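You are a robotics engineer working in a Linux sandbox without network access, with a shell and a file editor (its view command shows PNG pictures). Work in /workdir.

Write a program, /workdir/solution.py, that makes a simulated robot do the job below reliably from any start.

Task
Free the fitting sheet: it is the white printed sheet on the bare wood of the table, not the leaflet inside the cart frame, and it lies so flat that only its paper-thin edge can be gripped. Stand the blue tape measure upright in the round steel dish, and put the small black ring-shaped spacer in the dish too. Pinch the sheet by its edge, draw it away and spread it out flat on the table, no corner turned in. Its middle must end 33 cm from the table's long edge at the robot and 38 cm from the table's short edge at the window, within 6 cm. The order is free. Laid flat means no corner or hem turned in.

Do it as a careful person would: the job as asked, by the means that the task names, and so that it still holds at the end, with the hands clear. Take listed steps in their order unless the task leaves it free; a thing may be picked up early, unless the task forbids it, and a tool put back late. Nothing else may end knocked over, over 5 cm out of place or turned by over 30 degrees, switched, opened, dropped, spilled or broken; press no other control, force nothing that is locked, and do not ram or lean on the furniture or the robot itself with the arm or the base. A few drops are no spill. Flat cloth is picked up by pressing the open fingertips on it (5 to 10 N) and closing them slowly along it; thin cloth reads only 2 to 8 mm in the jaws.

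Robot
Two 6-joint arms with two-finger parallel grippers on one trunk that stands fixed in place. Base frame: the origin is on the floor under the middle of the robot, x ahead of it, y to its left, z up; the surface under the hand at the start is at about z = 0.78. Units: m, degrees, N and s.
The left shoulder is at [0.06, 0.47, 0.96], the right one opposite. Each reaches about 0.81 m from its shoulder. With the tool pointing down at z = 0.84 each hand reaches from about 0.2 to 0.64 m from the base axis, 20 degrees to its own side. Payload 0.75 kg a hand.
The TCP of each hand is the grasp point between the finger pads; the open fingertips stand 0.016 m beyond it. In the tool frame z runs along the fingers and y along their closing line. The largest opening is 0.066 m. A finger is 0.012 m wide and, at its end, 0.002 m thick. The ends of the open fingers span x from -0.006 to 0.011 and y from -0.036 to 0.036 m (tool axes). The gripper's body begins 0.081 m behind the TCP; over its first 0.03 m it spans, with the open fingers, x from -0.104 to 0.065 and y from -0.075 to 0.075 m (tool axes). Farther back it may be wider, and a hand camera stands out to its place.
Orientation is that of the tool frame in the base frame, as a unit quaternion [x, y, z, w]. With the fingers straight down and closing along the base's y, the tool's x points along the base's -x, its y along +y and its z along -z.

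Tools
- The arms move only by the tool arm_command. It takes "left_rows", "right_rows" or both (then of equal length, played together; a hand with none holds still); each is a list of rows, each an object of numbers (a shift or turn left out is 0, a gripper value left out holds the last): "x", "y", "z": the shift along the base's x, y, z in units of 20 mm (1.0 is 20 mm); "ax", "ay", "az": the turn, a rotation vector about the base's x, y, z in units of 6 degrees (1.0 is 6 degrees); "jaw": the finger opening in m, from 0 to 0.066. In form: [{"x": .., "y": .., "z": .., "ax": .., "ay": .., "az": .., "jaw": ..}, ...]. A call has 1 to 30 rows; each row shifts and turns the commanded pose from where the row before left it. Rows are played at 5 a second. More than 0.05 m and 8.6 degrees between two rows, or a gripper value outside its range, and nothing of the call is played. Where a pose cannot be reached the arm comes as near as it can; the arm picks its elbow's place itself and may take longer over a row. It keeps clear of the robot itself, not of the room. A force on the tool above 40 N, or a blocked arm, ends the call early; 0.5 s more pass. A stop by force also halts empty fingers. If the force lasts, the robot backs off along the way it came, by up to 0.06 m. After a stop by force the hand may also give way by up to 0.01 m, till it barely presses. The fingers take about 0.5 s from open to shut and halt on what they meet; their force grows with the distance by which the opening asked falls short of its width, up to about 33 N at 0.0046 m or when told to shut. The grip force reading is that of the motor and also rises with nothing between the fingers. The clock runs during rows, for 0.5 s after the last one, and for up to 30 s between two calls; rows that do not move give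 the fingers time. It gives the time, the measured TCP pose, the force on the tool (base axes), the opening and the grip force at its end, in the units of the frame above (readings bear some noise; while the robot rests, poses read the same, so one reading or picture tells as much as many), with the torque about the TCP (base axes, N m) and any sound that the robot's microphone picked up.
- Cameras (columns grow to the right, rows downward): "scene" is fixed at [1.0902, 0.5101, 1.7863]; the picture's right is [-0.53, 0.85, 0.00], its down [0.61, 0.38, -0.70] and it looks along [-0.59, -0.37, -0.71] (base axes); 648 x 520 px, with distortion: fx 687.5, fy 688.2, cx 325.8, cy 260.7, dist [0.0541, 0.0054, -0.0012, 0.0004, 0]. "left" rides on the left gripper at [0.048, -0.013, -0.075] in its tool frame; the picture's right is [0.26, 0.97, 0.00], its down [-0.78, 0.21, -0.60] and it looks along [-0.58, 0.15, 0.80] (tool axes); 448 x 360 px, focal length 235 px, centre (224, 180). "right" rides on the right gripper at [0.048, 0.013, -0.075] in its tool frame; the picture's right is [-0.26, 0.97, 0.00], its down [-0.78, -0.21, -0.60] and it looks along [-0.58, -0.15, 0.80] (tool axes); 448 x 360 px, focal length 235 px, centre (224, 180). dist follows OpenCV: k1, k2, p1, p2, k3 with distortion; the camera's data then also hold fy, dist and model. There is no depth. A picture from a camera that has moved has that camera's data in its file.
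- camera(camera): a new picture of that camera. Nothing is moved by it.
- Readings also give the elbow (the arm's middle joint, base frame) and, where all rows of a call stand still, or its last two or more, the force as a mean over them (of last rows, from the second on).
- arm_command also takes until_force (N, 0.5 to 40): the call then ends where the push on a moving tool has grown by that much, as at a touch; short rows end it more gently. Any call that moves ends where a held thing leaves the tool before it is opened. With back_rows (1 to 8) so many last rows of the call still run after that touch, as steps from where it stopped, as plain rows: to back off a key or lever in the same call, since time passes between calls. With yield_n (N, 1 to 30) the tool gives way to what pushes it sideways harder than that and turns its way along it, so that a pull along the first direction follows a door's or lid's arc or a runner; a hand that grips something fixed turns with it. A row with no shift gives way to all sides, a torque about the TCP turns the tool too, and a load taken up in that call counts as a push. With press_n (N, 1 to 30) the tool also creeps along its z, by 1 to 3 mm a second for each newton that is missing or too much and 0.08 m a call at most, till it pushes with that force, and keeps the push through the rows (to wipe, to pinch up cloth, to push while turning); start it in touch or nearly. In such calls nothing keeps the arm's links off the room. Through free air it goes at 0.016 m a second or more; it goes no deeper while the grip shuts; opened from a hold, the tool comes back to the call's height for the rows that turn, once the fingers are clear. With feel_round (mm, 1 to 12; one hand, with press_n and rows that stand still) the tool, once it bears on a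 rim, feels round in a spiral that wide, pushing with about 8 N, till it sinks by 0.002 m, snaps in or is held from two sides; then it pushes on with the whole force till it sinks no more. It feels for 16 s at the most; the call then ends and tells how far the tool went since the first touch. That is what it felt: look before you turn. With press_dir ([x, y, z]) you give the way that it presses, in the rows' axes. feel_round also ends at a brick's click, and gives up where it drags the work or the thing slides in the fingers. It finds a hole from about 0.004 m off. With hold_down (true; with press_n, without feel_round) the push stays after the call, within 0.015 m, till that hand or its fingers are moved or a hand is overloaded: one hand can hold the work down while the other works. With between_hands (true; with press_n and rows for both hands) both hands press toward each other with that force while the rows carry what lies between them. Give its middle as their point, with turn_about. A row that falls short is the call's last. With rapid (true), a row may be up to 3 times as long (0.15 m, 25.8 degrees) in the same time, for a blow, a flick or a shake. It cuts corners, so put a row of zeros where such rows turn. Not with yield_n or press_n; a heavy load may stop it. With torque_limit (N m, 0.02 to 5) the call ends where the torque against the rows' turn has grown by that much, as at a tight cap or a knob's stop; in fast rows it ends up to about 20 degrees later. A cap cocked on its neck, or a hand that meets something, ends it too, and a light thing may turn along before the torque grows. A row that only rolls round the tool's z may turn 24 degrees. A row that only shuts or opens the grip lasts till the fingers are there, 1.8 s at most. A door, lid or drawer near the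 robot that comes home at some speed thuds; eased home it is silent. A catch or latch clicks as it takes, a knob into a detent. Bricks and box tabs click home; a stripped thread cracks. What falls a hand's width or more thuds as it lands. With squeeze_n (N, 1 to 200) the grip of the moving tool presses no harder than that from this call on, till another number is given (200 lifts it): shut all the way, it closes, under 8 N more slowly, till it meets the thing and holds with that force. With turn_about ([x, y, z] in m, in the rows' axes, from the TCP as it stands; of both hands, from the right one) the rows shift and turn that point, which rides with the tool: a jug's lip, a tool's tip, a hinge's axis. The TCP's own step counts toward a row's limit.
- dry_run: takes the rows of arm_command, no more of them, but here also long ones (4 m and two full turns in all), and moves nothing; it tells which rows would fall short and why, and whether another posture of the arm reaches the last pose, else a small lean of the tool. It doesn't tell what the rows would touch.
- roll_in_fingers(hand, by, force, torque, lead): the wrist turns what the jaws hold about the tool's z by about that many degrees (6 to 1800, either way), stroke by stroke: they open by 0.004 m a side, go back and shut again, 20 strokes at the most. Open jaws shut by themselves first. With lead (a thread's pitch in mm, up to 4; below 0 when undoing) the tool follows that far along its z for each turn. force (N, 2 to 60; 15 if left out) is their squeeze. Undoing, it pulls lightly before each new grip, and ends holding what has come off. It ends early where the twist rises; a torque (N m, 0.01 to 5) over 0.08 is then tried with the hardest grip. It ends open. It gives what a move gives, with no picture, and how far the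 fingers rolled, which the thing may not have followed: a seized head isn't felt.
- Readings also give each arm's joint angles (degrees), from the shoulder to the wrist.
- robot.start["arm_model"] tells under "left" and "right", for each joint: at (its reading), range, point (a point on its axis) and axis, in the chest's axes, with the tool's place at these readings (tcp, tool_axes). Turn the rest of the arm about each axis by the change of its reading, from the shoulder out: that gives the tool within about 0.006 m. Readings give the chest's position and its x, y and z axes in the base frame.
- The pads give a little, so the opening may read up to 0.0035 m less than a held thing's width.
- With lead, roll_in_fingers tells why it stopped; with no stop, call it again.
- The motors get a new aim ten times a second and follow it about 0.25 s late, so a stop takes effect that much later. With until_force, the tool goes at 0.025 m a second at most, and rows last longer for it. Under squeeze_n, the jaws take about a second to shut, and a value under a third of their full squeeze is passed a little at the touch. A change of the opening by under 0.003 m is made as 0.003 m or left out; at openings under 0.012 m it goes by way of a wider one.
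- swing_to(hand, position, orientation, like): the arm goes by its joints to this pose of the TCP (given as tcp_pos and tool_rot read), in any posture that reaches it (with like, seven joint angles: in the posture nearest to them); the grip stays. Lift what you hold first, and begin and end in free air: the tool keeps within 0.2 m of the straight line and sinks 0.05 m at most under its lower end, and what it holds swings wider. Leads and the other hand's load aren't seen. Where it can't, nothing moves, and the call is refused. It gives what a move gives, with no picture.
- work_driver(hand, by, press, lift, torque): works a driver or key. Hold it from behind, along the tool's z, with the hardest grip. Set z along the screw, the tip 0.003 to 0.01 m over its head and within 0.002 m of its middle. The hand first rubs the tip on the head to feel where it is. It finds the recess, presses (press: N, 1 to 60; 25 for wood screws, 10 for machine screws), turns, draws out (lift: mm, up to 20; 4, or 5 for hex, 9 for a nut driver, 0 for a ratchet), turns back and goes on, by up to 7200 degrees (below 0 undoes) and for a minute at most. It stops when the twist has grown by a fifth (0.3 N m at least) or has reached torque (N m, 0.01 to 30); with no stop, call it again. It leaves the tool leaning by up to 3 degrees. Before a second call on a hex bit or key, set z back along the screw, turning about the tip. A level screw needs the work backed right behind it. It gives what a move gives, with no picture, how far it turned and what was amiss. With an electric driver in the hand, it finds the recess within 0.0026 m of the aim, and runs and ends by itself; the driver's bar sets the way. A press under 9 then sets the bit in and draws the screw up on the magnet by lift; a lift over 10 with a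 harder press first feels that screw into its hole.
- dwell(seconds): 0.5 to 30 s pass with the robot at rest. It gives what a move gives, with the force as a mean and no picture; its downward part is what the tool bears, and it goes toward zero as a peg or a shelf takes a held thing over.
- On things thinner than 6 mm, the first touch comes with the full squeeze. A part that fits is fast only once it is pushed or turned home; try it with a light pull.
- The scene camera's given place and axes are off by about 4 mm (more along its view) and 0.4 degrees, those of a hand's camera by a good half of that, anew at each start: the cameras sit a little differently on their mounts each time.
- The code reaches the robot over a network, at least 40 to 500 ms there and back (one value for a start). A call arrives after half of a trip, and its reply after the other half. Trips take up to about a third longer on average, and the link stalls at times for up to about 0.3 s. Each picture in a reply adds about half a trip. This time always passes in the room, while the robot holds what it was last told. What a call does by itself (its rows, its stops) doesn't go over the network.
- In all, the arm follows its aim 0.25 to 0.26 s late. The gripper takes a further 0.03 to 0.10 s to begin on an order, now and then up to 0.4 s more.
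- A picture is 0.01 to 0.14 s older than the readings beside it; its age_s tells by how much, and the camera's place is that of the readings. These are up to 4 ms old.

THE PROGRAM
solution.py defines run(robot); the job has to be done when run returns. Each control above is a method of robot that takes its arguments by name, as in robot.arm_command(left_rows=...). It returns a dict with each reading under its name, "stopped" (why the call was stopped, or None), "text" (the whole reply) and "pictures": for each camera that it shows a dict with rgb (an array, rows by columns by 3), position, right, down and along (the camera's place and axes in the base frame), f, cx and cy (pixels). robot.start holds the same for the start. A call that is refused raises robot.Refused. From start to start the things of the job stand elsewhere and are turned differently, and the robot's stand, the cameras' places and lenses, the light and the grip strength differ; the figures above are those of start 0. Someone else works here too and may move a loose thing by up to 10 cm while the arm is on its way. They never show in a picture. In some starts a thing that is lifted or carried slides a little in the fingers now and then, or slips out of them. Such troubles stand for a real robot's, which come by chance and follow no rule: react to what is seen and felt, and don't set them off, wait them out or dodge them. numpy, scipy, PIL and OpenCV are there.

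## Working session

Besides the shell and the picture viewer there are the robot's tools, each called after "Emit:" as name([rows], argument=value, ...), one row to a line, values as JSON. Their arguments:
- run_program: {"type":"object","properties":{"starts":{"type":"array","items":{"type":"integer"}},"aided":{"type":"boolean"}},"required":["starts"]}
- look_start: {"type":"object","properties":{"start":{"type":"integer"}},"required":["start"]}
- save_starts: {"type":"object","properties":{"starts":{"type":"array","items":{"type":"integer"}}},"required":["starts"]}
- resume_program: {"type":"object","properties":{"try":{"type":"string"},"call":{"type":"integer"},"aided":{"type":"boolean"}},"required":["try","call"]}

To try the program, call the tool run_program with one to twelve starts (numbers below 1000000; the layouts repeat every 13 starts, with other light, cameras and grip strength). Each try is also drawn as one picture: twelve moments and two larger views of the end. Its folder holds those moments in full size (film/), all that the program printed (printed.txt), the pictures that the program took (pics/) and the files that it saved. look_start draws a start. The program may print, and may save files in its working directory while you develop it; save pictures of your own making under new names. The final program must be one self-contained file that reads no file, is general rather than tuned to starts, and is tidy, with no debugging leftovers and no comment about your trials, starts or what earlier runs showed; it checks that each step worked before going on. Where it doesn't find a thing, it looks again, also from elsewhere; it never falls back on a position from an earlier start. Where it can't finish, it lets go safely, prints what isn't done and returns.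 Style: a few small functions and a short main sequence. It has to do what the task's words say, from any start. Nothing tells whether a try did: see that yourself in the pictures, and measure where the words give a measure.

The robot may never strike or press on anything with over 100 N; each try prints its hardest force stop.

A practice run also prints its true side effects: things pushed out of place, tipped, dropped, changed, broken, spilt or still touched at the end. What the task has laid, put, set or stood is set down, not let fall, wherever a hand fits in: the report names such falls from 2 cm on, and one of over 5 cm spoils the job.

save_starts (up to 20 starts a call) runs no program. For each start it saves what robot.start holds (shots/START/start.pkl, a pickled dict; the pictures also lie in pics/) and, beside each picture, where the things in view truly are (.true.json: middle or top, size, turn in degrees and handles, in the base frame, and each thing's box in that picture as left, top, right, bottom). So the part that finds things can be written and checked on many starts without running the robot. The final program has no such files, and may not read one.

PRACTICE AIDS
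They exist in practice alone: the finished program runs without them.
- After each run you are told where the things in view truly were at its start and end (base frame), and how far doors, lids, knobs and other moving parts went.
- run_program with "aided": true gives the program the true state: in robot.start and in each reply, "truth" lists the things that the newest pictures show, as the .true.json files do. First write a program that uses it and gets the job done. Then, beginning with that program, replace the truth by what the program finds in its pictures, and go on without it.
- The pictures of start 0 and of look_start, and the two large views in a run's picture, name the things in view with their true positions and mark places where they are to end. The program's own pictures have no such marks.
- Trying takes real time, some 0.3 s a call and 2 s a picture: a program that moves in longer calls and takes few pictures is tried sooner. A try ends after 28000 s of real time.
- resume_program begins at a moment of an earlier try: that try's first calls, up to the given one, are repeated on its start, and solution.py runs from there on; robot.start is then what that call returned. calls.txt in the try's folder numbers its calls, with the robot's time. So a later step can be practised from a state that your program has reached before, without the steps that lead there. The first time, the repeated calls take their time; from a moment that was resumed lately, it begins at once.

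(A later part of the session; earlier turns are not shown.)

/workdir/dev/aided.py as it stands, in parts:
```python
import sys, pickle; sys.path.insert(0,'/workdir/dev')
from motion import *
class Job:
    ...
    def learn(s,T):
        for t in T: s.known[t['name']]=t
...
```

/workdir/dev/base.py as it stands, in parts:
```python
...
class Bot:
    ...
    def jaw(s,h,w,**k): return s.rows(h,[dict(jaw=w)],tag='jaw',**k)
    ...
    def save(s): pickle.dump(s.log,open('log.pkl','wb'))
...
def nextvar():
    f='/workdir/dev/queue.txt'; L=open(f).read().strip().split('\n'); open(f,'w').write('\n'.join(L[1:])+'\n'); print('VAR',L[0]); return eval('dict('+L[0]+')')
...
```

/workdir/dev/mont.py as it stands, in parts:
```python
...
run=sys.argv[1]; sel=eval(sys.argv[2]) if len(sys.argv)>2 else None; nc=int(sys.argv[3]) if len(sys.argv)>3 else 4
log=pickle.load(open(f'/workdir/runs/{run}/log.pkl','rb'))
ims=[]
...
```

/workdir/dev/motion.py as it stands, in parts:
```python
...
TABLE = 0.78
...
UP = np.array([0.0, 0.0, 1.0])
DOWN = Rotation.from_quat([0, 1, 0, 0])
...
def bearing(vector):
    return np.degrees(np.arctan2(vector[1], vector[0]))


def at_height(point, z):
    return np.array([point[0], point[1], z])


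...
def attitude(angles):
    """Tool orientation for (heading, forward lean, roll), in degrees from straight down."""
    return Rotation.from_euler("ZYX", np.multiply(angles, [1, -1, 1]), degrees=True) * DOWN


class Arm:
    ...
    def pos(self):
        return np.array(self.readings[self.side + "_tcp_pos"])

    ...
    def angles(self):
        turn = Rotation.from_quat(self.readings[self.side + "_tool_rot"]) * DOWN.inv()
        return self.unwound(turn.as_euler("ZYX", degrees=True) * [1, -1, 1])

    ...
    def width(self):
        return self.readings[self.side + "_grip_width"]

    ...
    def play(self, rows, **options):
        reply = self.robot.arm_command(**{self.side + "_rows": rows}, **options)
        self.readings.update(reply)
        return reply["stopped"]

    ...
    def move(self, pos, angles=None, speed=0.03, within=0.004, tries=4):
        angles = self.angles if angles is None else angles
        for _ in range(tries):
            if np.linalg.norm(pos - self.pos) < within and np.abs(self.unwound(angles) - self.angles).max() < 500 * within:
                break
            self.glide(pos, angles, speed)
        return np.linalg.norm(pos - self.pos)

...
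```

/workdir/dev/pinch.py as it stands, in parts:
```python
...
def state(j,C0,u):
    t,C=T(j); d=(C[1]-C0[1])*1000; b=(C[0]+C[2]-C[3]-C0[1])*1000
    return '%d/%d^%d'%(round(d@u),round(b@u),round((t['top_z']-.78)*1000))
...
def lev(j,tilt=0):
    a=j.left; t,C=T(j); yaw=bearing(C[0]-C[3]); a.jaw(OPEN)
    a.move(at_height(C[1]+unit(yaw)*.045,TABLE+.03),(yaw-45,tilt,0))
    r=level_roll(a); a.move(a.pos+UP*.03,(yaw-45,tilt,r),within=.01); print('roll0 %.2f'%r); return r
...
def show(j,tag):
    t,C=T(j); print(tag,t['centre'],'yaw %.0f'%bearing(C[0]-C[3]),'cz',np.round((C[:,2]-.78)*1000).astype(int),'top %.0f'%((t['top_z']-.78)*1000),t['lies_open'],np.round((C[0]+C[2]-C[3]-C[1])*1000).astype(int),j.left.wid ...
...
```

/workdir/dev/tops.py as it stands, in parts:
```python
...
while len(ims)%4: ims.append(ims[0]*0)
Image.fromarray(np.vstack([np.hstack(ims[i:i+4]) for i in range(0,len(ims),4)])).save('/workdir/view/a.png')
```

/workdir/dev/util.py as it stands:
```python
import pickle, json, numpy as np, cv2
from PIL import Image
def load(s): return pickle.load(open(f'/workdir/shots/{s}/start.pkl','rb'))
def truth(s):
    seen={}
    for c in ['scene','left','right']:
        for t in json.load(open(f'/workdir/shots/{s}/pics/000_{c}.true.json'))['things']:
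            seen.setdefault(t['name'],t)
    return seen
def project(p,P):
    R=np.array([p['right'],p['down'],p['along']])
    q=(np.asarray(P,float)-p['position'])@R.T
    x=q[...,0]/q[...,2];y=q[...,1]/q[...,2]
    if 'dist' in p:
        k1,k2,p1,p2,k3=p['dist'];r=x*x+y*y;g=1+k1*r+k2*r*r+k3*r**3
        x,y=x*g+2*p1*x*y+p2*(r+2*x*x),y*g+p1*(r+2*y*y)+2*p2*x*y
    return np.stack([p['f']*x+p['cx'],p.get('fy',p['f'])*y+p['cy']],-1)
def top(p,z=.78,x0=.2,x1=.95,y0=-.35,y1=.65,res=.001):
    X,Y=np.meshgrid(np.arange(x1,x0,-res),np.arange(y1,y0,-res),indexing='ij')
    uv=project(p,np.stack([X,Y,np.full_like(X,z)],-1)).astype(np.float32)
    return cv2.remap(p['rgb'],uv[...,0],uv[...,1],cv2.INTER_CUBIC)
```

```bash
cd /workdir && cat > dev/pv.py <<'E'
import sys; sys.path.insert(0,'/workdir/dev')
from util import *
rows=[]
for run in sys.argv[1:]:
    log=pickle.load(open(f'/workdir/runs/{run}/log.pkl','rb'))
    L=[e for e in log if e[0]=='left' and e[4]=='sheet']
    L=[e for i,e in enumerate(L) if i%3][:8]
    ims=[]
    for e in L:
        im=e[1]['rgb'][30:210,110:340]; im=(255*(im/255.)**.7).astype(np.uint8); ims.append(im)
    while len(ims)<8: ims.append(ims[0]*0)
    cv2.putText(ims[0],run[4:],(4,16),0,.6,(0,255,0),2); rows.append(np.hstack(ims))
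Image.fromarray(np.vstack(rows)).save('/workdir/view/a.png')
E
python3 dev/pv.py 030_start{0,3,4,5,8,9,11}
```

```text
(no output)
```

View /workdir/view/a.png

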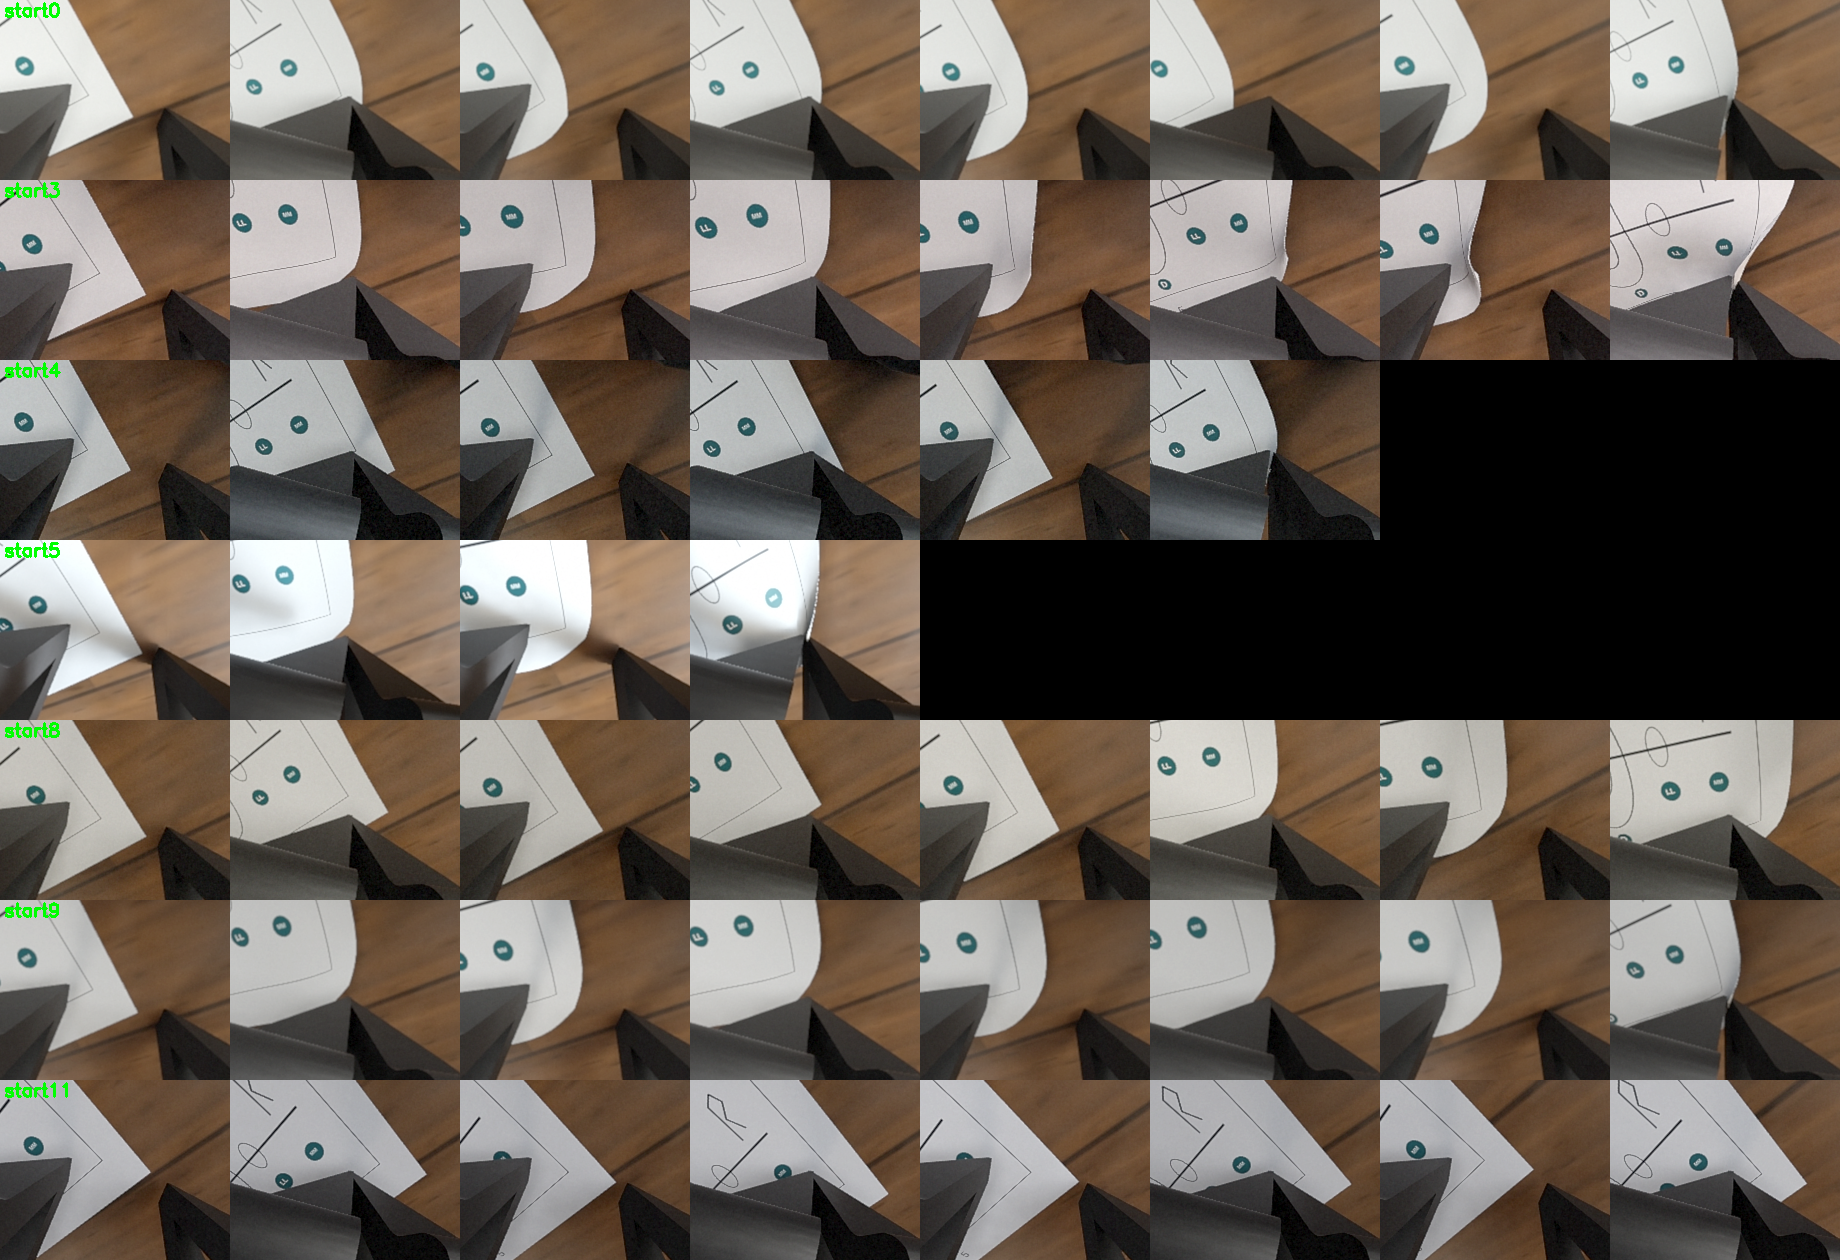

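```bash
cd /workdir && for i in 008 009 010 011 012 013 014 015 016 017 018 019; do echo "== $i"; grep -E "VAR|cz" runs/${i}_start0/printed.txt | cut -c1-125 | awk 'NR<=1 || /VAR/ {print; next} {a[n++]=$0} END{for(i=(n>3?n-3:0);i<n;i++)print a[i]}'; done; ls runs/012_start0
```

```text
== 008
== 009
 c [0.429, 0.124, 0.78] yaw 4 cz [0 0 0 0] top 0 1.0 w 0.0304 0.0 [0.4506 0.2556 0.7965]
 c [0.436, 0.122, 0.781] yaw 5 cz [0 0 0 0] top 8 1.0 w 0.0 19.4 [0.4573 0.2525 0.8164]
 c [0.436, 0.122, 0.781] yaw 5 cz [0 0 0 0] top 8 1.0 w 0.0499 0.0 [0.4612 0.2502 0.8681]
 c [0.436, 0.122, 0.781] yaw 5 cz [0 0 0 0] top 8 1.0 w 0.0499 0.0 [0.4612 0.2502 0.8681]
== 010
 c [0.475, 0.136, 0.785] yaw 16 cz [0 4 0 0] top 22 1.0 w 0.0304 0.2 [0.4586 0.2471 0.8616]
0.5 0.04 c [0.46, 0.154, 0.786] yaw 24 cz [ 5 32 16  0] top 35 1.0 w 0.0 22.9 [0.4149 0.2463 0.8265]
  pressed c [0.46, 0.153, 0.787] yaw 25 cz [14 30 16  0] top 36 1.0 w 0.0 22.7 [0.4228 0.2863 0.7962]
0.35 0.005 c [0.46, 0.154, 0.786] yaw 25 cz [ 4 31 18  0] top 34 1.0 w 0.0 23.2 [0.4188 0.2885 0.832 ]
== 011
VAR along=.35,w0=.036,roll=-1.5
lift c [0.432, 0.126, 0.782] yaw 8 cz [ 1 12  0  0] top 13 1.0 w 0.0 25.4 [0.4477 0.2602 0.8027]
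drag c [0.432, 0.126, 0.782] yaw 8 cz [ 1 12  0  0] top 13 1.0 w 0.0 25.9 [0.5532 0.2771 0.8115]
end c [0.432, 0.126, 0.782] yaw 8 cz [ 1 12  0  0] top 13 1.0 w 0.0496 0.1 [0.5045 0.3371 0.8992]
== 012
VAR along=0,turn=-45,w0=.04,drag=(.05,.02)
lift c [0.422, 0.137, 0.78] yaw -1 cz [ 0 11  0  0] top 11 1.0 w 0.0012 33.0 [0.5134 0.2651 0.8013]
drag c [0.478, 0.157, 0.781] yaw -2 cz [ 0 25  0  0] top 25 1.0 w 0.0012 33.6 [0.5705 0.2822 0.8155]
end c [0.478, 0.157, 0.78] yaw -1 cz [0 5 0 0] top 5 1.0 w 0.0502 0.0 [0.522  0.3407 0.8998]
== 013
VAR along=.35,w0=.05,roll=-1.5,rows=2
lift c [0.494, 0.154, 0.788] yaw 32 cz [ 5 70  0  3] top 70 0.99 w 0.0014 32.6 [0.4484 0.2536 0.8022]
drag c [0.596, 0.168, 0.792] yaw 32 cz [27 79  0  5] top 79 0.97 w 0.0014 32.8 [0.5529 0.269  0.8112]
end c [0.599, 0.158, 0.788] yaw 35 cz [30 27  0  2] top 30 1.0 w 0.0499 0.0 [0.5065 0.3301 0.9006]
== 014
== 015
pressed c [0.479, 0.157, 0.78] yaw -1 cz [0 0 0 0] top 2 1.0 w 0.0139 0.0 [0.5703 0.2817 0.7967]
pressed c [0.49, 0.17, 0.78] yaw 1 cz [0 5 0 0] top 5 1.0 w 0.0252 0.4 [0.5789 0.2935 0.7964]
opened c [0.487, 0.165, 0.78] yaw 1 cz [0 5 0 0] top 5 1.0 w 0.0554 0.0 [0.5789 0.2928 0.7974]
up c [0.487, 0.165, 0.78] yaw 1 cz [0 5 0 0] top 5 1.0 w 0.0554 0.1 [0.5702 0.2958 0.8129]
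== 016
VAR along=0,turn=-45,w0=.06,roll=-.8
0.0351 [-1 -1  0] [0.427, 0.127, 0.78]; 0.0203 [ 7 19  6] [0.433, 0.132, 0.781]; 0.0014 [24 28  0] [0.432, 0.139, 0.781]; shu
drag c [0.489, 0.158, 0.782] yaw -1 cz [ 0 19  1  0] top 37 1.0 w 0.0014 33.1 [0.5608 0.2748 0.8158]
end c [0.482, 0.149, 0.781] yaw 3 cz [0 0 0 0] top 20 1.0 w 0.0505 0.0 [0.5581 0.2769 0.8527]
== 017
VAR along=0,turn=-45,w0=.027,roll=-.8
0.0096 [3 5 0] [0.427, 0.13, 0.78]; 0.002 [5 4 0] [0.427, 0.131, 0.78]; shut c [0.427, 0.131, 0.78] yaw 2 cz [0 0 0 0] top 0 
drag c [0.426, 0.131, 0.78] yaw 2 cz [0 0 0 0] top 0 1.0 w 0.0 26.0 [0.5732 0.2868 0.8174]
end c [0.426, 0.131, 0.78] yaw 2 cz [0 0 0 0] top 0 1.0 w 0.0499 0.0 [0.5705 0.2888 0.8522]
== 018
VAR along=0.04,turn=0,w0=.04,roll=-1.5
0.0252 [0 3 1] [0.435, 0.124, 0.781]; 0.0113 [ 7  8 22] [0.443, 0.123, 0.785]; 0.0 [ 0 10  0] [0.432, 0.121, 0.781]; shut c [
drag c [0.43, 0.122, 0.781] yaw 5 cz [0 3 0 0] top 7 1.0 w 0.0 25.9 [0.5723 0.2809 0.8131]
end c [0.43, 0.122, 0.781] yaw 5 cz [0 3 0 0] top 7 1.0 w 0.0502 0.1 [0.5679 0.283  0.8513]
== 019
start c [0.478, 0.157, 0.781] yaw -2 cz [ 0 24  0  0] top 24 1.0 w 0.0012 33.0 [0.57   0.2822 0.8139]
5 c [0.485, 0.164, 0.788] yaw -2 cz [ 7 21 15  0] top 21 1.0 w 0.0012 32.6 [0.5815 0.2916 0.8109]
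6 c [0.487, 0.165, 0.789] yaw -2 cz [ 8 22 16  0] top 22 1.0 w 0.0012 33.6 [0.5841 0.2922 0.8111]
end c [0.482, 0.159, 0.78] yaw -1 cz [0 7 0 0] top 7 1.0 w 0.0502 0.0 [0.5891 0.3109 0.8485]
calls.txt
film
film.png
log.pkl
pics
printed.txt
solution.py
```

```bash
cd /workdir && cat > dev/homo.py <<'E'
import sys; sys.path.insert(0,'/workdir/dev')
from util import *
from motion import *
from scipy.optimize import least_squares
def mask(w):
    m=np.full((360,448),255,np.uint8); d=(0.066-w)/2*2350
    cv2.fillPoly(m,[np.int32([(152+d,98),(156+d,135),(60+d*2,360),(0,360),(0,100)]),np.int32([(304-d,128),(286-d,160),(310-d*2,360),(448,360),(448,200)])],0)
    return m
def axes(p): return np.array([p['right'],p['down'],p['along']])
def rays(p,uv): return np.c_[(uv-[p['cx'],p['cy']])/p['f'],np.ones(len(uv))]
def match(a,b,w):
    Ra,Rb=axes(a),axes(b); K=np.array([[a['f'],0,a['cx']],[0,a['f'],a['cy']],[0,0,1]])
    H=K@Rb@(np.eye(3)+np.outer(a['position']-b['position'],-UP)/(a['position'][2]-TABLE))@Ra.T@np.linalg.inv(K)
    def prep(p):
        g=np.log(p['rgb'].astype(np.float32).mean(2)+10); g=cv2.GaussianBlur(g,(0,0),1)-cv2.GaussianBlur(g,(0,0),6); return np.clip(128+g*900,0,255).astype(np.uint8)
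    ga,gb=prep(a),prep(b); m=cv2.erode(mask(w),np.ones((15,15),np.uint8))
    for it in range(2):
        wa=cv2.warpPerspective(ga,H,(448,360)); mm=cv2.warpPerspective(m,H,(448,360))&m; mm[:8]=0; mm[:,:8]=0; mm[:,-8:]=0; mm[250:]=0
        p0=cv2.goodFeaturesToTrack(wa,400,.005,6,mask=mm)
        p1,st,_=cv2.calcOpticalFlowPyrLK(wa,gb,p0,None,winSize=(17,17),maxLevel=2-it)
        ua=cv2.perspectiveTransform(p0,np.linalg.inv(H))[st[:,0]>0,0]; ub=p1[st[:,0]>0,0]
        H,inl=cv2.findHomography(ua,ub,cv2.RANSAC,1.0)
    return ua[inl[:,0]>0],ub[inl[:,0]>0]
def tilt(a,b,w):
    ua,ub=match(a,b,w); ra,rb=rays(a,ua)@axes(a),rays(b,ub)@axes(b)
    def res(x):
        A=Rotation.from_rotvec([x[0],x[1],0]).apply(ra); B=Rotation.from_rotvec(x[2:5]).apply(rb)
        P=a['position']+A*((TABLE-a['position'][2])/A[:,2:]); q=P-(b['position']+x[5:8])
        return ((q/np.linalg.norm(q,axis=1)[:,None]-B/np.linalg.norm(B,axis=1)[:,None])*235).ravel()
    r=least_squares(res,np.zeros(8),loss='soft_l1',f_scale=.3); sd=np.degrees(np.sqrt(np.diag(np.linalg.inv(r.jac.T@r.jac))))*np.std(r.fun)*1.2
    return Rotation.from_rotvec([*r.x[:2],0]),Rotation.from_rotvec(r.x[2:5]),r.x[5:],len(ua),sd[:2]
def eul(R): return (R*DOWN.inv()).as_euler('ZYX',degrees=True)*[1,-1,1]
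if __name__=='__main__':
  for run in sys.argv[1:]:
    log=pickle.load(open(f'/workdir/runs/{run}/log.pkl','rb'))
    L=[e for e in log if e[0]=='left' and e[4]=='sheet']
    for i in range(0,len(L)-1,3):
        a,b=L[i],L[i+1]; Ea,Eb,t,n,sd=tilt(a[1],b[1],.04)
        Ra,Rb=[Rotation.from_quat(e[3]['left_tool_rot']) for e in (a,b)]
        print(run,'hover read',np.round(eul(Ra)[1:],1),'true',np.round(eul(Ea*Ra)[1:],1),'| pressed read',np.round(eul(Rb)[1:],1),'true',np.round(eul(Eb*Rb)[1:],1),n,np.round(sd,2),np.round(t*1000,1))
E
python3 dev/homo.py 021_start1 030_start{0,3,4,5,8,9,11}
```

```text
021_start1 hover read [0.2 0.4] true [5.  3.5] | pressed read [0.2 0.2] true [3.9 3. ] 107 [1.93 1.23] [ 4.3 -1.7  0.4]
030_start0 hover read [ 0.2 -0.9] true [ 10.1 -10.5] | pressed read [ 1.  -0.5] true [ 7.4 -8.1] 81 [0.6  0.92] [  3.6 -15.2   3.4]
030_start0 hover read [ 0.3 -1.8] true [4.7 7.3] | pressed read [ 0.4 -1.2] true [3.6 5.3] 86 [1.28 0.69] [9.9 4.8 2.8]
030_start0 hover read [ 0.2 -2.4] true [7.1 1.5] | pressed read [ 0.5 -2.3] true [5.3 0.3] 102 [1.51 1.13] [ 8.4 -0.9  1.8]
030_start0 hover read [ 0.1 -0.3] true [  2.5 -11.4] | pressed read [1.9 0.2] true [ 5.1 -6.8] 23 [1.75 1.7 ] [-12.3  -8.5   0.5]
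030_start3 hover read [ 0.2 -0.5] true [-0.5 35.4] | pressed read [ 2.2 -0.3] true [ 0.1 27.6] 36 [0.65 0.59] [27.5 34.  11.9]
030_start3 hover read [ 0.4 -1.6] true [ -4.2 -16.5] | pressed read [ 0.7 -1.3] true [ -2.8 -11.7] 113 [0.72 0.47] [-14.5  -9.3   1.8]
030_start3 hover read [-0.2 -2.4] true [  8.8 -10.1] | pressed read [ 1.  -1.7] true [ 7.  -6.5] 83 [0.59 0.84] [  0.1 -14.7   2.4]
030_start3 hover read [0.  0.3] true [ 2.7 19.6] | pressed read [ 1.6 -0.1] true [ 3.6 13.3] 30 [2.22 1.97] [15.8 18.8  3.6]
030_start4 hover read [ 0.3 -2.5] true [-0.2 -6.3] | pressed read [ 1.8 -1.7] true [ 0.4 -3.6] 49 [1.57 2.56] [-2.6 -9.8  2.2]
030_start4 hover read [ 0.  -3.4] true [ 18.2 -12.6] | pressed read [ 1.3 -2.8] true [ 12.6 -13. ] 40 [0.51 0.67] [ 11.8 -20.   16.5]
030_start4 hover read [ 0.3 -4.2] true [-22.4 -24.3] | pressed read [ 1.5 -3.7] true [ -5.9 -17. ] 30 [0.44 0.42] [-42.2   7.2   3.5]
030_start5 hover read [ 0.4 -0.5] true [-3.6  6. ] | pressed read [ 0.6 -0.4] true [-1.9  3.6] 79 [1.02 0.91] [-0.  11.1  2.3]
030_start5 hover read [ 0.2 -1.8] true [-0.2 11.1] | pressed read [ 0.3 -1.2] true [0.9 8. ] 98 [1.06 0.91] [ 6.4 11.9  1.6]
030_start8 hover read [ 0.8 -1.2] true [8.6 6.8] | pressed read [ 1.4 -0.9] true [6.2 5.2] 51 [2.55 1.15] [11.5 -2.9  2.1]
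030_start8 hover read [ 0.2 -2.1] true [9.6 3.1] | pressed read [ 1.6 -1.6] true [9.1 2.1] 44 [2.3  1.74] [10.  -2.6  1.2]
030_start8 hover read [-0.  -2.7] true [10.2 -0.3] | pressed read [ 1.4 -2.1] true [ 8.4 -0.2] 37 [1.66 1.16] [ 9.5 -8.5  2.8]
030_start8 hover read [ 0.  -0.4] true [15.2  7.9] | pressed read [ 1.6 -0.2] true [12.4  6.5] 54 [1.49 1.17] [16.1 -9.4  4.5]
030_start9 hover read [ 0.1 -0.6] true [-2.3  1.5] | pressed read [ 1.2 -0.2] true [-0.4  0.9] 56 [2.4  1.35] [-0.4  4.5  0.1]
030_start9 hover read [-0.2 -1.5] true [-3.9  6.3] | pressed read [-0.  -1.3] true [-2.7  4.2] 86 [1.22 0.97] [2.6 9.5 0.7]
030_start9 hover read [ 0.1 -1.7] true [-3.4  4.7] | pressed read [ 0.5 -2. ] true [-1.9  2.6] 93 [1.42 1.14] [1.6 8.3 0.3]
030_start9 hover read [-0.3  0.4] true [8.2 2.8] | pressed read [1.8 0.7] true [8.7 3.1] 41 [1.42 1.47] [ 8.3 -3.9 -0.7]
030_start11 hover read [ 0.3 -2.6] true [ 1.5 11.4] | pressed read [ 1.9 -1.9] true [ 3.1 10. ] 52 [1.45 1.6 ] [4.8 9.  1. ]
030_start11 hover read [-0.2 -3.7] true [9.3 7.8] | pressed read [ 1.4 -3.1] true [9.6 6.8] 61 [2.23 2.59] [10.1 -0.6 -2.5]
030_start11 hover read [-0.2 -4.5] true [ 5.7 -6.3] | pressed read [ 1.6 -3.8] true [ 6.2 -3.7] 48 [0.77 1.45] [-0.6 -8.8  1.8]
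030_start11 hover read [ 0.1 -1.6] true [ -0.7 -13.7] | pressed read [ 2.1 -1. ] true [ 1.  -8.1] 55 [1.01 1.57] [-12.9 -13.8   3.2]
```

```bash
cd /workdir && cat > dev/sight.py <<'E'
from collections import namedtuple

import cv2
import numpy as np
from scipy.spatial.transform import Rotation

TABLE = 0.78
DISH_FLOOR, DISH_RIM = 0.802, 0.83
UP = np.array([0.0, 0.0, 1.0])
SHEET_HALF = np.array([0.108, 0.142])

Match = namedtuple("Match", "pos yaw score")
Shape = namedtuple("Shape", "parts height step turn")
Part = namedtuple("Part", "points cue count kind")

LIGHT, BLUE, PAPER = np.array([1, 1, 1]) / 3, np.array([-2, 0, 2]), np.array([-0.5, 0, 1.5])


def unit(heading):
    return np.array([np.cos(np.radians(heading)), np.sin(np.radians(heading)), 0.0])


def ring(radius, z):
    return np.array([radius * unit(a) + z * UP for a in range(0, 360, 15)])


def tape_parts(lying):
    arc = [(0.036 * c, 0.030 + 0.036 * s) for c, s, _ in ring(1, 0)[:13]] + [(-0.036, 0), (0.036, 0)]
    body = np.array([(x, y, z) for x, z in arc for y in (-0.014, 0.014)])
    discs = [np.array([(x, y, 0.033 + z) for x, z, _ in ring(0.026, 0)]) for y in (-0.016, 0.016)]
    parts = [Part(np.vstack([body, *discs]), -LIGHT, 36, "solid")] + [Part(d, BLUE, 16, "face") for d in discs]
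    if lying:
        parts = [p._replace(points=p.points[:, [0, 2, 1]] + [0, -0.033, 0.016]) for p in parts]
    return parts


def flat(*corners):
    return np.array([(x, y, 0.0) for x, y in corners])


SHEET = Shape([Part(flat(*(SHEET_HALF * [[1, 1], [-1, 1], [-1, -1], [1, -1]])), PAPER, 60, "solid")], 0, 0.012, 5)
CORNER = Shape([Part(flat((0, -0.055), (0, 0), (-0.055, 0)), PAPER, 40, "line")], 0, 0.005, 7)
DISH = Shape([Part(ring(0.073, 0.05), BLUE, 48, "solid"), Part(ring(0.075, 0.05), LIGHT, 48, "edge")], 0.05, 0.006, 360)
TAPE = Shape(tape_parts(False), 0.033, 0.008, 15)
FALLEN_TAPE = Shape(tape_parts(True), 0.016, 0.008, 30)
SPACER = Shape([Part(np.vstack([ring(0.012, 0), ring(0.012, 0.022)]), -LIGHT, 24, "solid"),
                Part(ring(0.008, 0.022), -LIGHT, 8, "solid")], 0.011, 0.004, 360)
FINGER = np.array([(0.011, -0.002, 0.019), (-0.008, -0.002, 0.019), (0.011, 0.006, 0.019), (-0.008, 0.006, 0.019),
                   (0.03, -0.002, -0.05), (-0.04, -0.002, -0.05), (0.034, 0.05, -0.04), (-0.04, 0.05, -0.05)])


class View:
    """A picture together with its camera."""

    def __init__(self, picture, hiding=()):
        self.picture = picture
        self.eye = np.array(picture["position"])
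        self.axes = np.array([picture[k] for k in ("right", "down", "along")])
        self.free = np.ones(picture["rgb"].shape[:2], np.float32)
        for solid in hiding:
            cv2.fillConvexPoly(self.free, cv2.convexHull(np.int32(np.stack(self.project(solid), -1))), 0)

    def project(self, points):
        x, y, depth = np.moveaxis((points - self.eye) @ self.axes.T, -1, 0)
        depth = np.maximum(depth, 0.005)
        x, y = np.clip(x / depth, -5, 5), np.clip(y / depth, -5, 5)
        k1, k2 = self.picture.get("dist", (0, 0))[:2]
        r2 = np.minimum(x * x + y * y, 1)
        gain, f = 1 + k1 * r2 + k2 * r2 * r2, self.picture["f"]
        return f * x * gain + self.picture["cx"], self.picture.get("fy", f) * y * gain + self.picture["cy"]

    def layers(self, sigma):
        """Blurred log colours, and as a fourth layer whether a pixel is unobstructed."""
        return np.dstack([cv2.GaussianBlur(np.log(self.picture["rgb"] + np.float32(8)), (0, 0), sigma), self.free])

    def sample(self, layers, points):
        u, v = self.project(points)
        return cv2.remap(layers, np.float32(u), np.float32(v), cv2.INTER_LINEAR)


def outline(shape, yaw, look):
    """Points on the shape's edges as seen along look, with outward normals, cues and weights."""
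    turn = Rotation.from_euler("z", yaw, degrees=True).as_matrix()
    across = np.cross(look, [0.31, 0.47, 0.83])
    across /= np.linalg.norm(across)
    plane = np.array([across, np.cross(across, look)]).T
    rows = []
    for part in shape.parts:
        path, weight = part.points @ turn.T, 1.0
        if part.kind == "face":
            outward = path.mean(0) - shape.height * UP
            weight = np.clip(-2 * outward @ look / np.linalg.norm(outward) - 0.4, 0, 1)
        if weight == 0:
            continue
        if part.kind != "line":
            hull = cv2.convexHull(np.float32(path @ plane), returnPoints=False)[:, 0]
            path = path[np.r_[hull, hull[0]]]
        normals = np.cross(look, np.diff(path, axis=0))
        lengths = np.linalg.norm(normals, axis=1) + 1e-9
        ends = np.cumsum(lengths)
        along = (np.arange(part.count) + 0.5) / part.count * ends[-1]
        side = np.searchsorted(ends, along)
        points = path[side + 1] + (path[side] - path[side + 1]) * ((ends[side] - along) / lengths[side])[:, None]
        extra = np.tile([*part.cue, part.kind == "edge", weight], (part.count, 1))
        rows.append(np.hstack([points, normals[side] / lengths[side, None], extra]))
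    return np.split(np.vstack(rows), [3, 6, 9, 10], axis=1)


def agreement(view, layers, shape, places, yaw, gap):
    """How well the picture shows the shape's edges at each of the places (at most 1)."""
    look = places.mean(0) + shape.height * UP - view.eye
    points, normals, cues, unsigned, weights = outline(shape, yaw, look / np.linalg.norm(look))
    inner, outer = (view.sample(layers, places[:, None] + points + normals * g) for g in (-gap, gap))
    contrast = ((inner - outer)[..., :3] * cues).sum(-1)
    contrast = np.where(unsigned[:, 0] > 0, np.abs(contrast), contrast)
    seen = (np.minimum(inner[..., 3], outer[..., 3]) > 0.99) * weights[:, 0]
    return (seen * contrast / (np.abs(contrast) + 0.2)).sum(1) / (0.7 * seen.sum(1) + 0.3 * weights.sum())


def grid(centre, reach, step):
    counts = np.ceil(np.broadcast_to(reach, 2) / step - 1e-6)
    x, y = np.meshgrid(*(np.arange(-n, n + 1) * step for n in counts))
    return centre + np.stack([x.ravel(), y.ravel(), 0 * x.ravel()], 1)


def search(view, shape, centre, reach, yaws=(0,), allowed=None):
    """Best match of the shape within reach of centre: a coarse sweep, then finer steps round its peaks."""
    distance = np.linalg.norm(centre - view.eye)
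    pixel = distance / view.picture["f"]
    step, turn = shape.step, shape.turn
    places = grid(centre, reach, step)
    if allowed:
        places = places[allowed(places)]
    layers = view.layers(max(0.35 * step / pixel, 0.6))
    scores = np.zeros((len(places), len(yaws)))
    tiles = np.unique(np.round((places - centre) / (0.25 * distance)), axis=0, return_inverse=True)[1].ravel()
    for tile in range(tiles.max() + 1):
        for k, yaw in enumerate(yaws):
            scores[tiles == tile, k] = agreement(view, layers, shape, places[tiles == tile], yaw, step)
    peaks = []
    for index in np.argsort(-scores.ravel())[:400]:
        place, yaw = places[index // len(yaws)], yaws[index % len(yaws)]
        if len(peaks) < 10 and all(np.linalg.norm(place - p.pos) > 2.5 * step or abs(yaw - p.yaw) > 1.5 * turn for p in peaks):
            peaks.append(Match(place, yaw, 0))
    while step > 0.0004:
        step, turn = step / 2, turn / 2
        gap = max(1.5 * step, 1.8 * pixel, shape.step / 3)
        layers = view.layers(0.35 * gap / pixel)
        for k, peak in enumerate(peaks):
            places = grid(peak.pos, 2 * step, step)
            turns = peak.yaw + turn * (np.arange(-1, 2) if shape.turn < 360 else np.zeros(1))
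            scores = np.array([agreement(view, layers, shape, places, yaw, gap) for yaw in turns])
            row, column = np.unravel_index(scores.argmax(), scores.shape)
            peaks[k] = Match(places[column], turns[row], scores.max())
        peaks = sorted(peaks, key=lambda p: -p.score)[:max(len(peaks) // 2, 1)]
    return peaks[0]
E
cat > dev/data.py <<'E'
import sys, glob; sys.path.insert(0,'/workdir/dev')
from util import load, truth, pickle, np, cv2, Image
import sight; from sight import *
def mkview(cam,pic,rd):
    hid=[]
    if cam!='scene':
        R=Rotation.from_quat(rd[cam+'_tool_rot']); w=rd[cam+'_grip_width']
        hid=[R.apply((FINGER+[0,w/2,0])*[1,s,1])+rd[cam+'_tcp_pos'] for s in (1,-1)]
    return View(pic,hid)
def entries(pat='0[23][01]_*',shots=True):
    if shots:
        for s in range(20):
            d=load(s); yield f's{s}','scene',d['pictures']['scene'],truth(s),d,'start',None
    for f in sorted(glob.glob(f'/workdir/runs/{pat}/log.pkl')):
        for i,e in enumerate(pickle.load(open(f,'rb'))):
            if len(e)>4: yield f.split('/')[-2].replace('_start','/')+f':{i}',e[0],e[1],{t['name']:t for t in e[2]},e[3],e[4],e[5]
def draw(v,shape,m,col=(0,255,0),im=None,z=2):
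    if im is None:
        im=(255*(v.picture['rgb']/255.)**.7).astype(np.uint8); im[(v.free==0)&(np.indices(v.free.shape).sum(0)%4==0)]=(255,0,0); im=cv2.resize(im,None,fx=z,fy=z)
    look=m.pos+shape.height*UP-v.eye; P=outline(shape,m.yaw,look/np.linalg.norm(look))[0]+m.pos
    for u,w in zip(*v.project(P)): cv2.circle(im,(int((u+.5)*z),int((w+.5)*z)),2,col,-1)
    return im
def crop(v,im,pos,size,z=2,out=240):
    u,w=v.project(pos); r=int(size*v.picture['f']/np.linalg.norm(pos-v.eye)*z)
    return cv2.resize(cv2.getRectSubPix(im,(2*r,2*r),(float(u*z),float(w*z))),(out,out),interpolation=cv2.INTER_AREA)
def sheet_of(ims,nc=8):
    ims=list(ims)
    while len(ims)%nc: ims.append(ims[0]*0)
    Image.fromarray(np.vstack([np.hstack(ims[i:i+nc]) for i in range(0,len(ims),nc)])).save('/workdir/view/a.png')
def wrap(a,p=360): return (a+p/2)%p-p/2
def label(im,t): im=im.copy(); cv2.putText(im,t,(2,14),0,.45,(255,255,0),1); return im
E
cat > dev/t1.py <<'E'
from data import *
import time
ims=[]; n=0
for tag,cam,pic,T,rd,name,vis in entries('030_start[0459]',False):
    if cam=='scene' or name not in('tape measure','wheel spacer','steel parts dish'): continue
    n+=1
    if n%2: continue
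    v=mkview(cam,pic,rd); t=T[name]; foot=np.array([*t['centre'][:2],t['foot_top_z'][0]])
    sh={'tape measure':TAPE,'wheel spacer':SPACER,'steel parts dish':DISH}[name]
    if sh is DISH: foot[2]=TABLE
    t0=time.time(); m=search(v,sh,foot,.04,range(0,180,15) if sh is TAPE else (0,))
    print(tag,cam,name[:6],np.round((m.pos-foot)[:2]*1000),round(wrap(m.yaw-t['yaw'],180)) if sh is TAPE else '',round(m.score,2),round(time.time()-t0,1))
    ims.append(label(cv2.resize(draw(v,sh,m),(448,360),interpolation=cv2.INTER_AREA),tag))
sheet_of(ims[:20],4)
E
cd dev && python3 t1.py
```

```text
030/0:4 left tape m [-2. -8.] -7 0.75 0.1
030/0:8 left tape m [-1. -8.] -6 0.75 0.1
030/0:12 left tape m [-2. -8.] -5 0.74 0.1
030/0:16 right wheel  [0. 0.]  0.83 0.0
030/0:20 right wheel  [2. 1.]  0.5 0.0
030/4:4 right tape m [ 2. -3.] 4 0.83 0.1
030/4:8 right tape m [-39.  30.] -38 0.4 0.1
030/4:12 right wheel  [ 3. -4.]  0.79 0.0
030/4:16 right wheel  [11. -6.]  0.47 0.0
030/5:4 right tape m [-2. -7.] 4 0.8 0.1
030/5:8 right tape m [ -5. -25.] 66 0.54 0.1
030/5:11 right steel  [-0. -8.]  0.29 0.0
030/9:2 left tape m [ 4. -7.] -10 0.76 0.1
030/9:5 right steel  [7. 3.]  0.29 0.0
030/9:10 left wheel  [-3. -2.]  0.85 0.0
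030/9:13 right steel  [-4.  2.]  0.32 0.0
```

View /workdir/view/a.png

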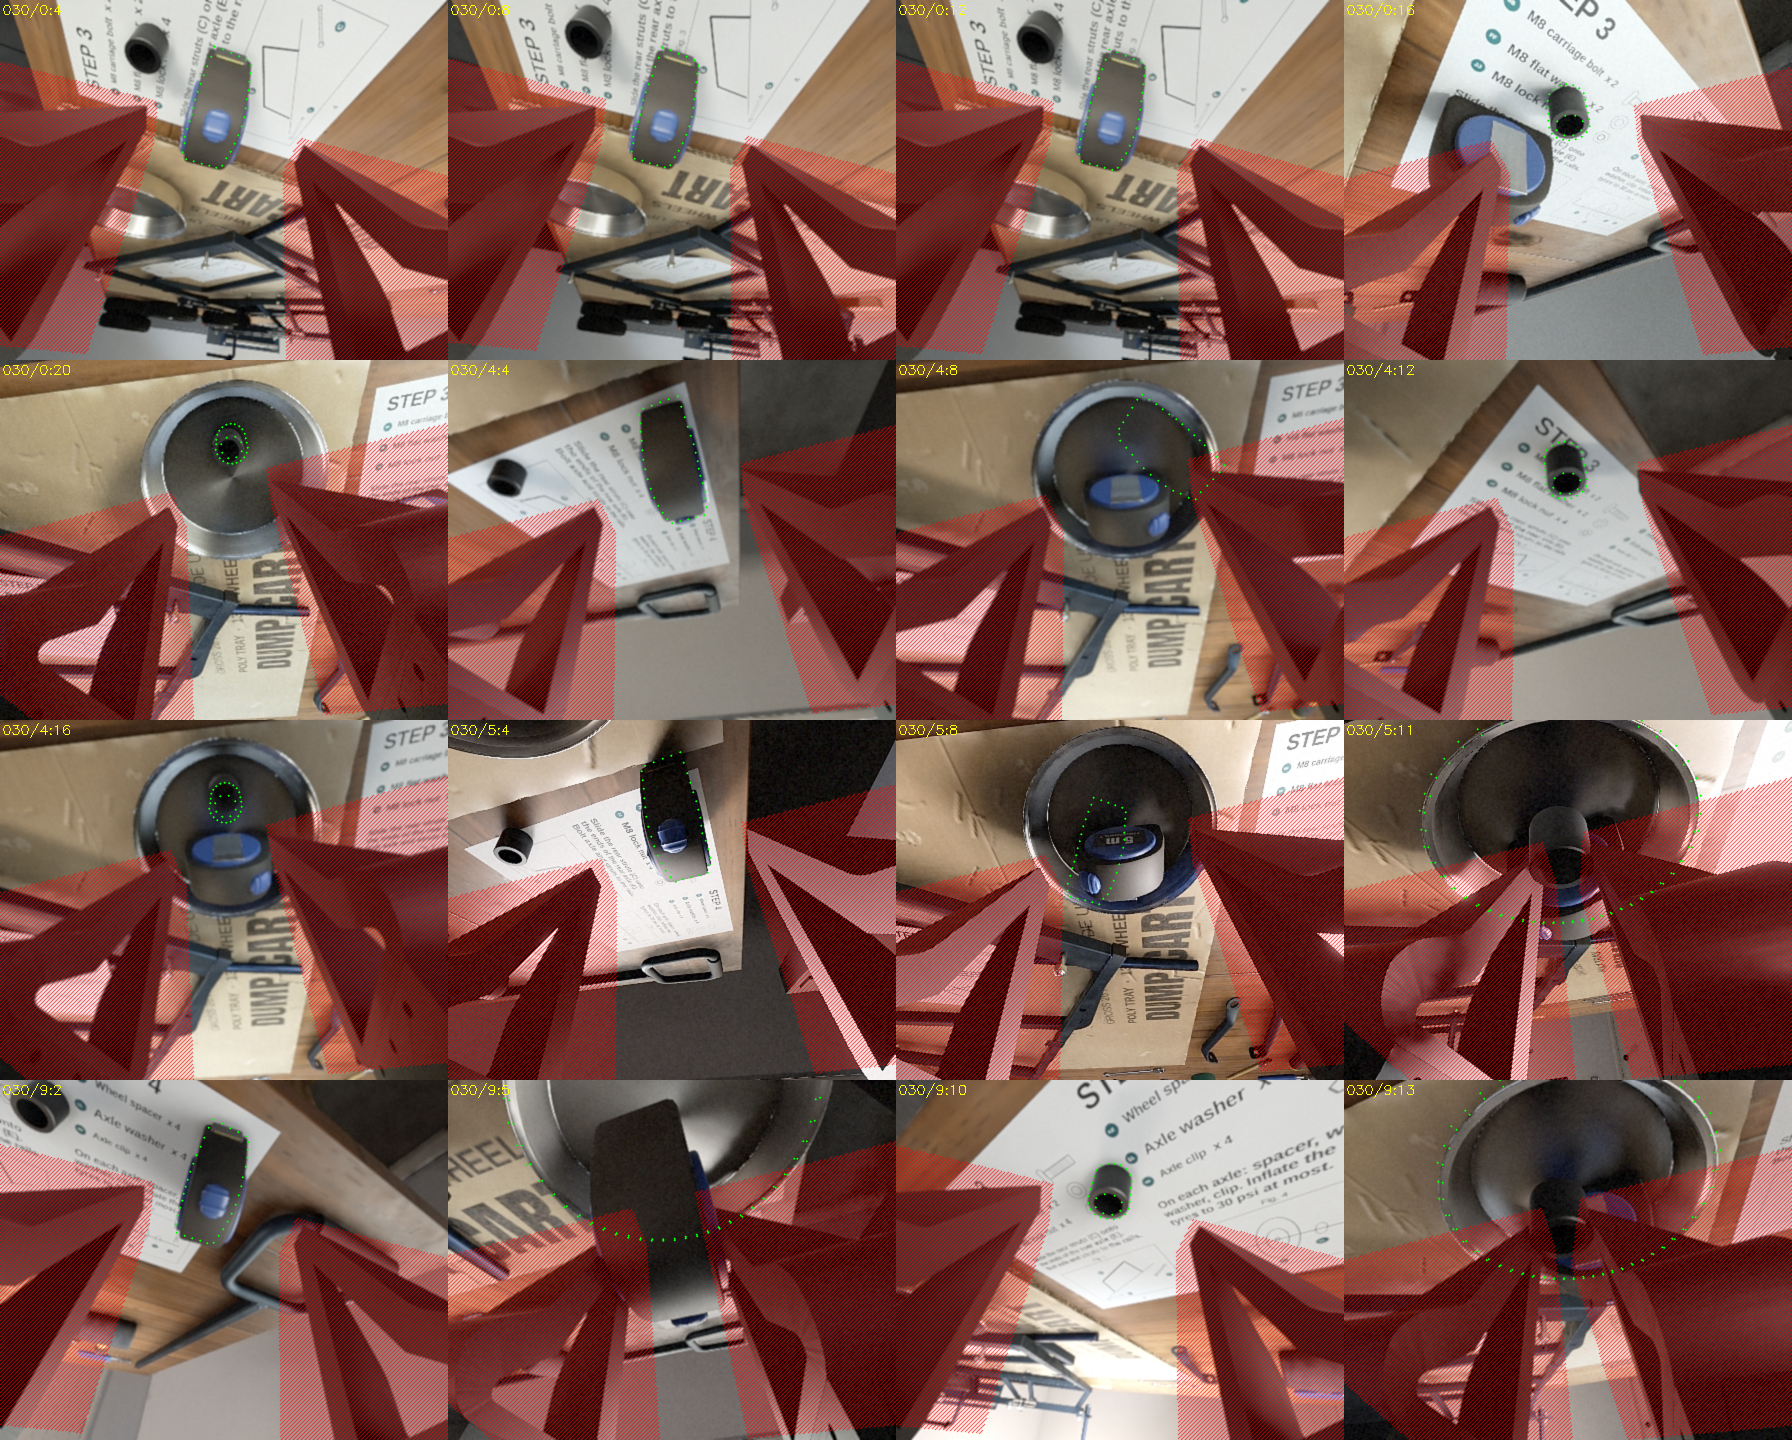

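```bash
cd /workdir && python3 - <<'E'
s=open('dev/sight.py').read()
a=s.index('FINGER ='); b=s.index('class View')
s=s[:a]+'''FINGER = np.array([(0.012, -0.001, 0.018), (-0.002, -0.001, 0.018), (0.011, 0.005, 0.017),
                   (0.02, -0.001, -0.05), (-0.028, -0.001, -0.05), (0.028, 0.04, -0.04), (-0.02, 0.05, -0.05)])


'''+s[b:]
open('dev/sight.py','w').write(s)
E
cat >> dev/pinch.py <<'E'
import sight, data
def corner(j,guess,yaw):
    r=j.robot.camera(camera='left'); j.readings.update(r); j.log.append(('left',r['pictures']['left'],r['truth'],{k:v for k,v in j.readings.items() if k.startswith(('left','right'))},'corner',None))
    v=data.mkview('left',r['pictures']['left'],j.readings)
    return sight.search(v,sight.CORNER,guess,.025,[yaw-7,yaw,yaw+7])
def flick(j,level,op=.05,out=.004,r0=-6.5,r1=7,rate=1.5,F=10,side=0,tilt=0,parts=4,dh=0):
    a=j.left; t,C=T(j); yaw=bearing(C[0]-C[3]); c=at_height(C[0]+C[2]-C[3],TABLE)
    ang=np.array([yaw-45+dh,tilt,level+r0]); u=unit(ang[0]+90); f=unit(ang[0])
    tip=lambda: attitude(a.angles).apply([0,op/2,.016])
    a.jaw(op); a.move(c-u*(op/2-out)+UP*.045,ang); fix=np.zeros(3); E=[]
    m=corner(j,c,yaw); c=m.pos
    for k in range(4):
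        want=c+u*out+f*side
        a.move(at_height(want-tip()+fix,TABLE+.027),ang,within=.001,tries=4)
        a.play([{'x':0.}]*10,press_n=F)
        m=corner(j,c,yaw); c=m.pos; e=at_height(a.pos+tip()-(c+u*out+f*side),0); E.append('%.1f,%.1f'%(e@u*1000,e@f*1000))
        if abs(e@f)<.002 and abs(e@u)<.003 or k==3: break
        fix-=e; a.move(at_height(a.pos,TABLE+.03),ang,speed=.006,within=.003,tries=2)
    t,C0=T(j); n=int(op/.0031); W=np.linspace(op,0,n+1)[1:]; R=np.diff(np.minimum(r0+rate*np.arange(n+1),r1)); S=[]
    for idx in np.array_split(np.arange(n),parts):
        st=a.play([{'jaw':float(W[i]),'ax':float(f[0]*R[i]/6),'ay':float(f[1]*R[i]/6)} for i in idx])
        S.append('%.0f@%.0f:%s%s'%(a.width*1000,a.angles[2]-level,state(j,C0,u),'!' if st else ''))
    a.play([{'jaw':0.}]*3)
    a.move(at_height(a.pos,TABLE+.03),speed=.005,within=.004,tries=3)
    t,C=T(j); held=a.width>.0005; corner(j,c,yaw)
    print('aim',*E,'sc %.2f'%m.score,*S,'w',a.width,a.force,'HELD' if held else ''); show(j,'')
    return held
E
cat > solution.py <<'E'
import sys; sys.path.insert(0,'/workdir/dev')
from pinch import *
def run(robot):
    j=Job(robot); j.readings.update(robot.camera(camera='scene')); j.learn(j.readings['truth'])
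    try:
        r=lev(j)
        if flick(j,r,**nextvar()): draw(j)
    finally: pickle.dump(j.log,open('log.pkl','wb'))
E
printf 'op=.05\nop=.05\nop=.05\nop=.05\n' > dev/queue.txt
for s in 3 4 5 8 9 11; do python3 - <<E
import pickle
L=pickle.load(open('runs/030_start$s/log.pkl','rb'))
t=[e[3]['time'] for e in L if e[4]=='goal'][-1]
C=[l.split() for l in open('runs/030_start$s/calls.txt') if l[0].isdigit()]
i=next(int(c[0]) for c in C if float(c[1])>t+.01 and c[3]=='arm_command')
print($s,t,i+3,C[i-2:i+5])
E
done
```

```text
3 153.9 131 [['127', '154.1', 's', 'camera'], ['128', '155.2', 's', 'arm_command'], ['129', '158.1', 's', 'arm_command'], ['130', '159.5', 's', 'arm_command'], ['131', '160.4', 's', 'arm_command'], ['132', '162.7', 's', 'arm_command'], ['133', '164.1', 's', 'arm_command']]
4 176.0 131 [['127', '176.3', 's', 'camera'], ['128', '177.7', 's', 'arm_command'], ['129', '180.7', 's', 'arm_command'], ['130', '182.6', 's', 'arm_command'], ['131', '183.6', 's', 'arm_command'], ['132', '186.0', 's', 'arm_command'], ['133', '187.6', 's', 'arm_command']]
5 122.2 101 [['97', '122.3', 's', 'camera'], ['98', '123.5', 's', 'arm_command'], ['99', '126.3', 's', 'arm_command'], ['100', '127.8', 's', 'arm_command'], ['101', '128.7', 's', 'arm_command'], ['102', '129.5', 's', 'arm_command'], ['103', '130.4', 's', 'arm_command']]
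8 147.3 102 [['98', '147.7', 's', 'camera'], ['99', '149.2', 's', 'arm_command'], ['100', '152.3', 's', 'arm_command'], ['101', '154.1', 's', 'arm_command'], ['102', '155.2', 's', 'arm_command'], ['103', '157.7', 's', 'arm_command'], ['104', '159.4', 's', 'arm_command']]
9 172.0 129 [['125', '172.3', 's', 'camera'], ['126', '173.7', 's', 'arm_command'], ['127', '176.7', 's', 'arm_command'], ['128', '178.3', 's', 'arm_command'], ['129', '179.3', 's', 'arm_command'], ['130', '180.4', 's', 'arm_command'], ['131', '181.4', 's', 'arm_command']]
11 174.6 143 [['139', '174.8', 's', 'camera'], ['140', '176.0', 's', 'arm_command'], ['141', '179.0', 's', 'arm_command'], ['142', '180.4', 's', 'arm_command'], ['143', '181.3', 's', 'arm_command'], ['144', '183.6', 's', 'arm_command'], ['145', '185.1', 's', 'arm_command']]
```

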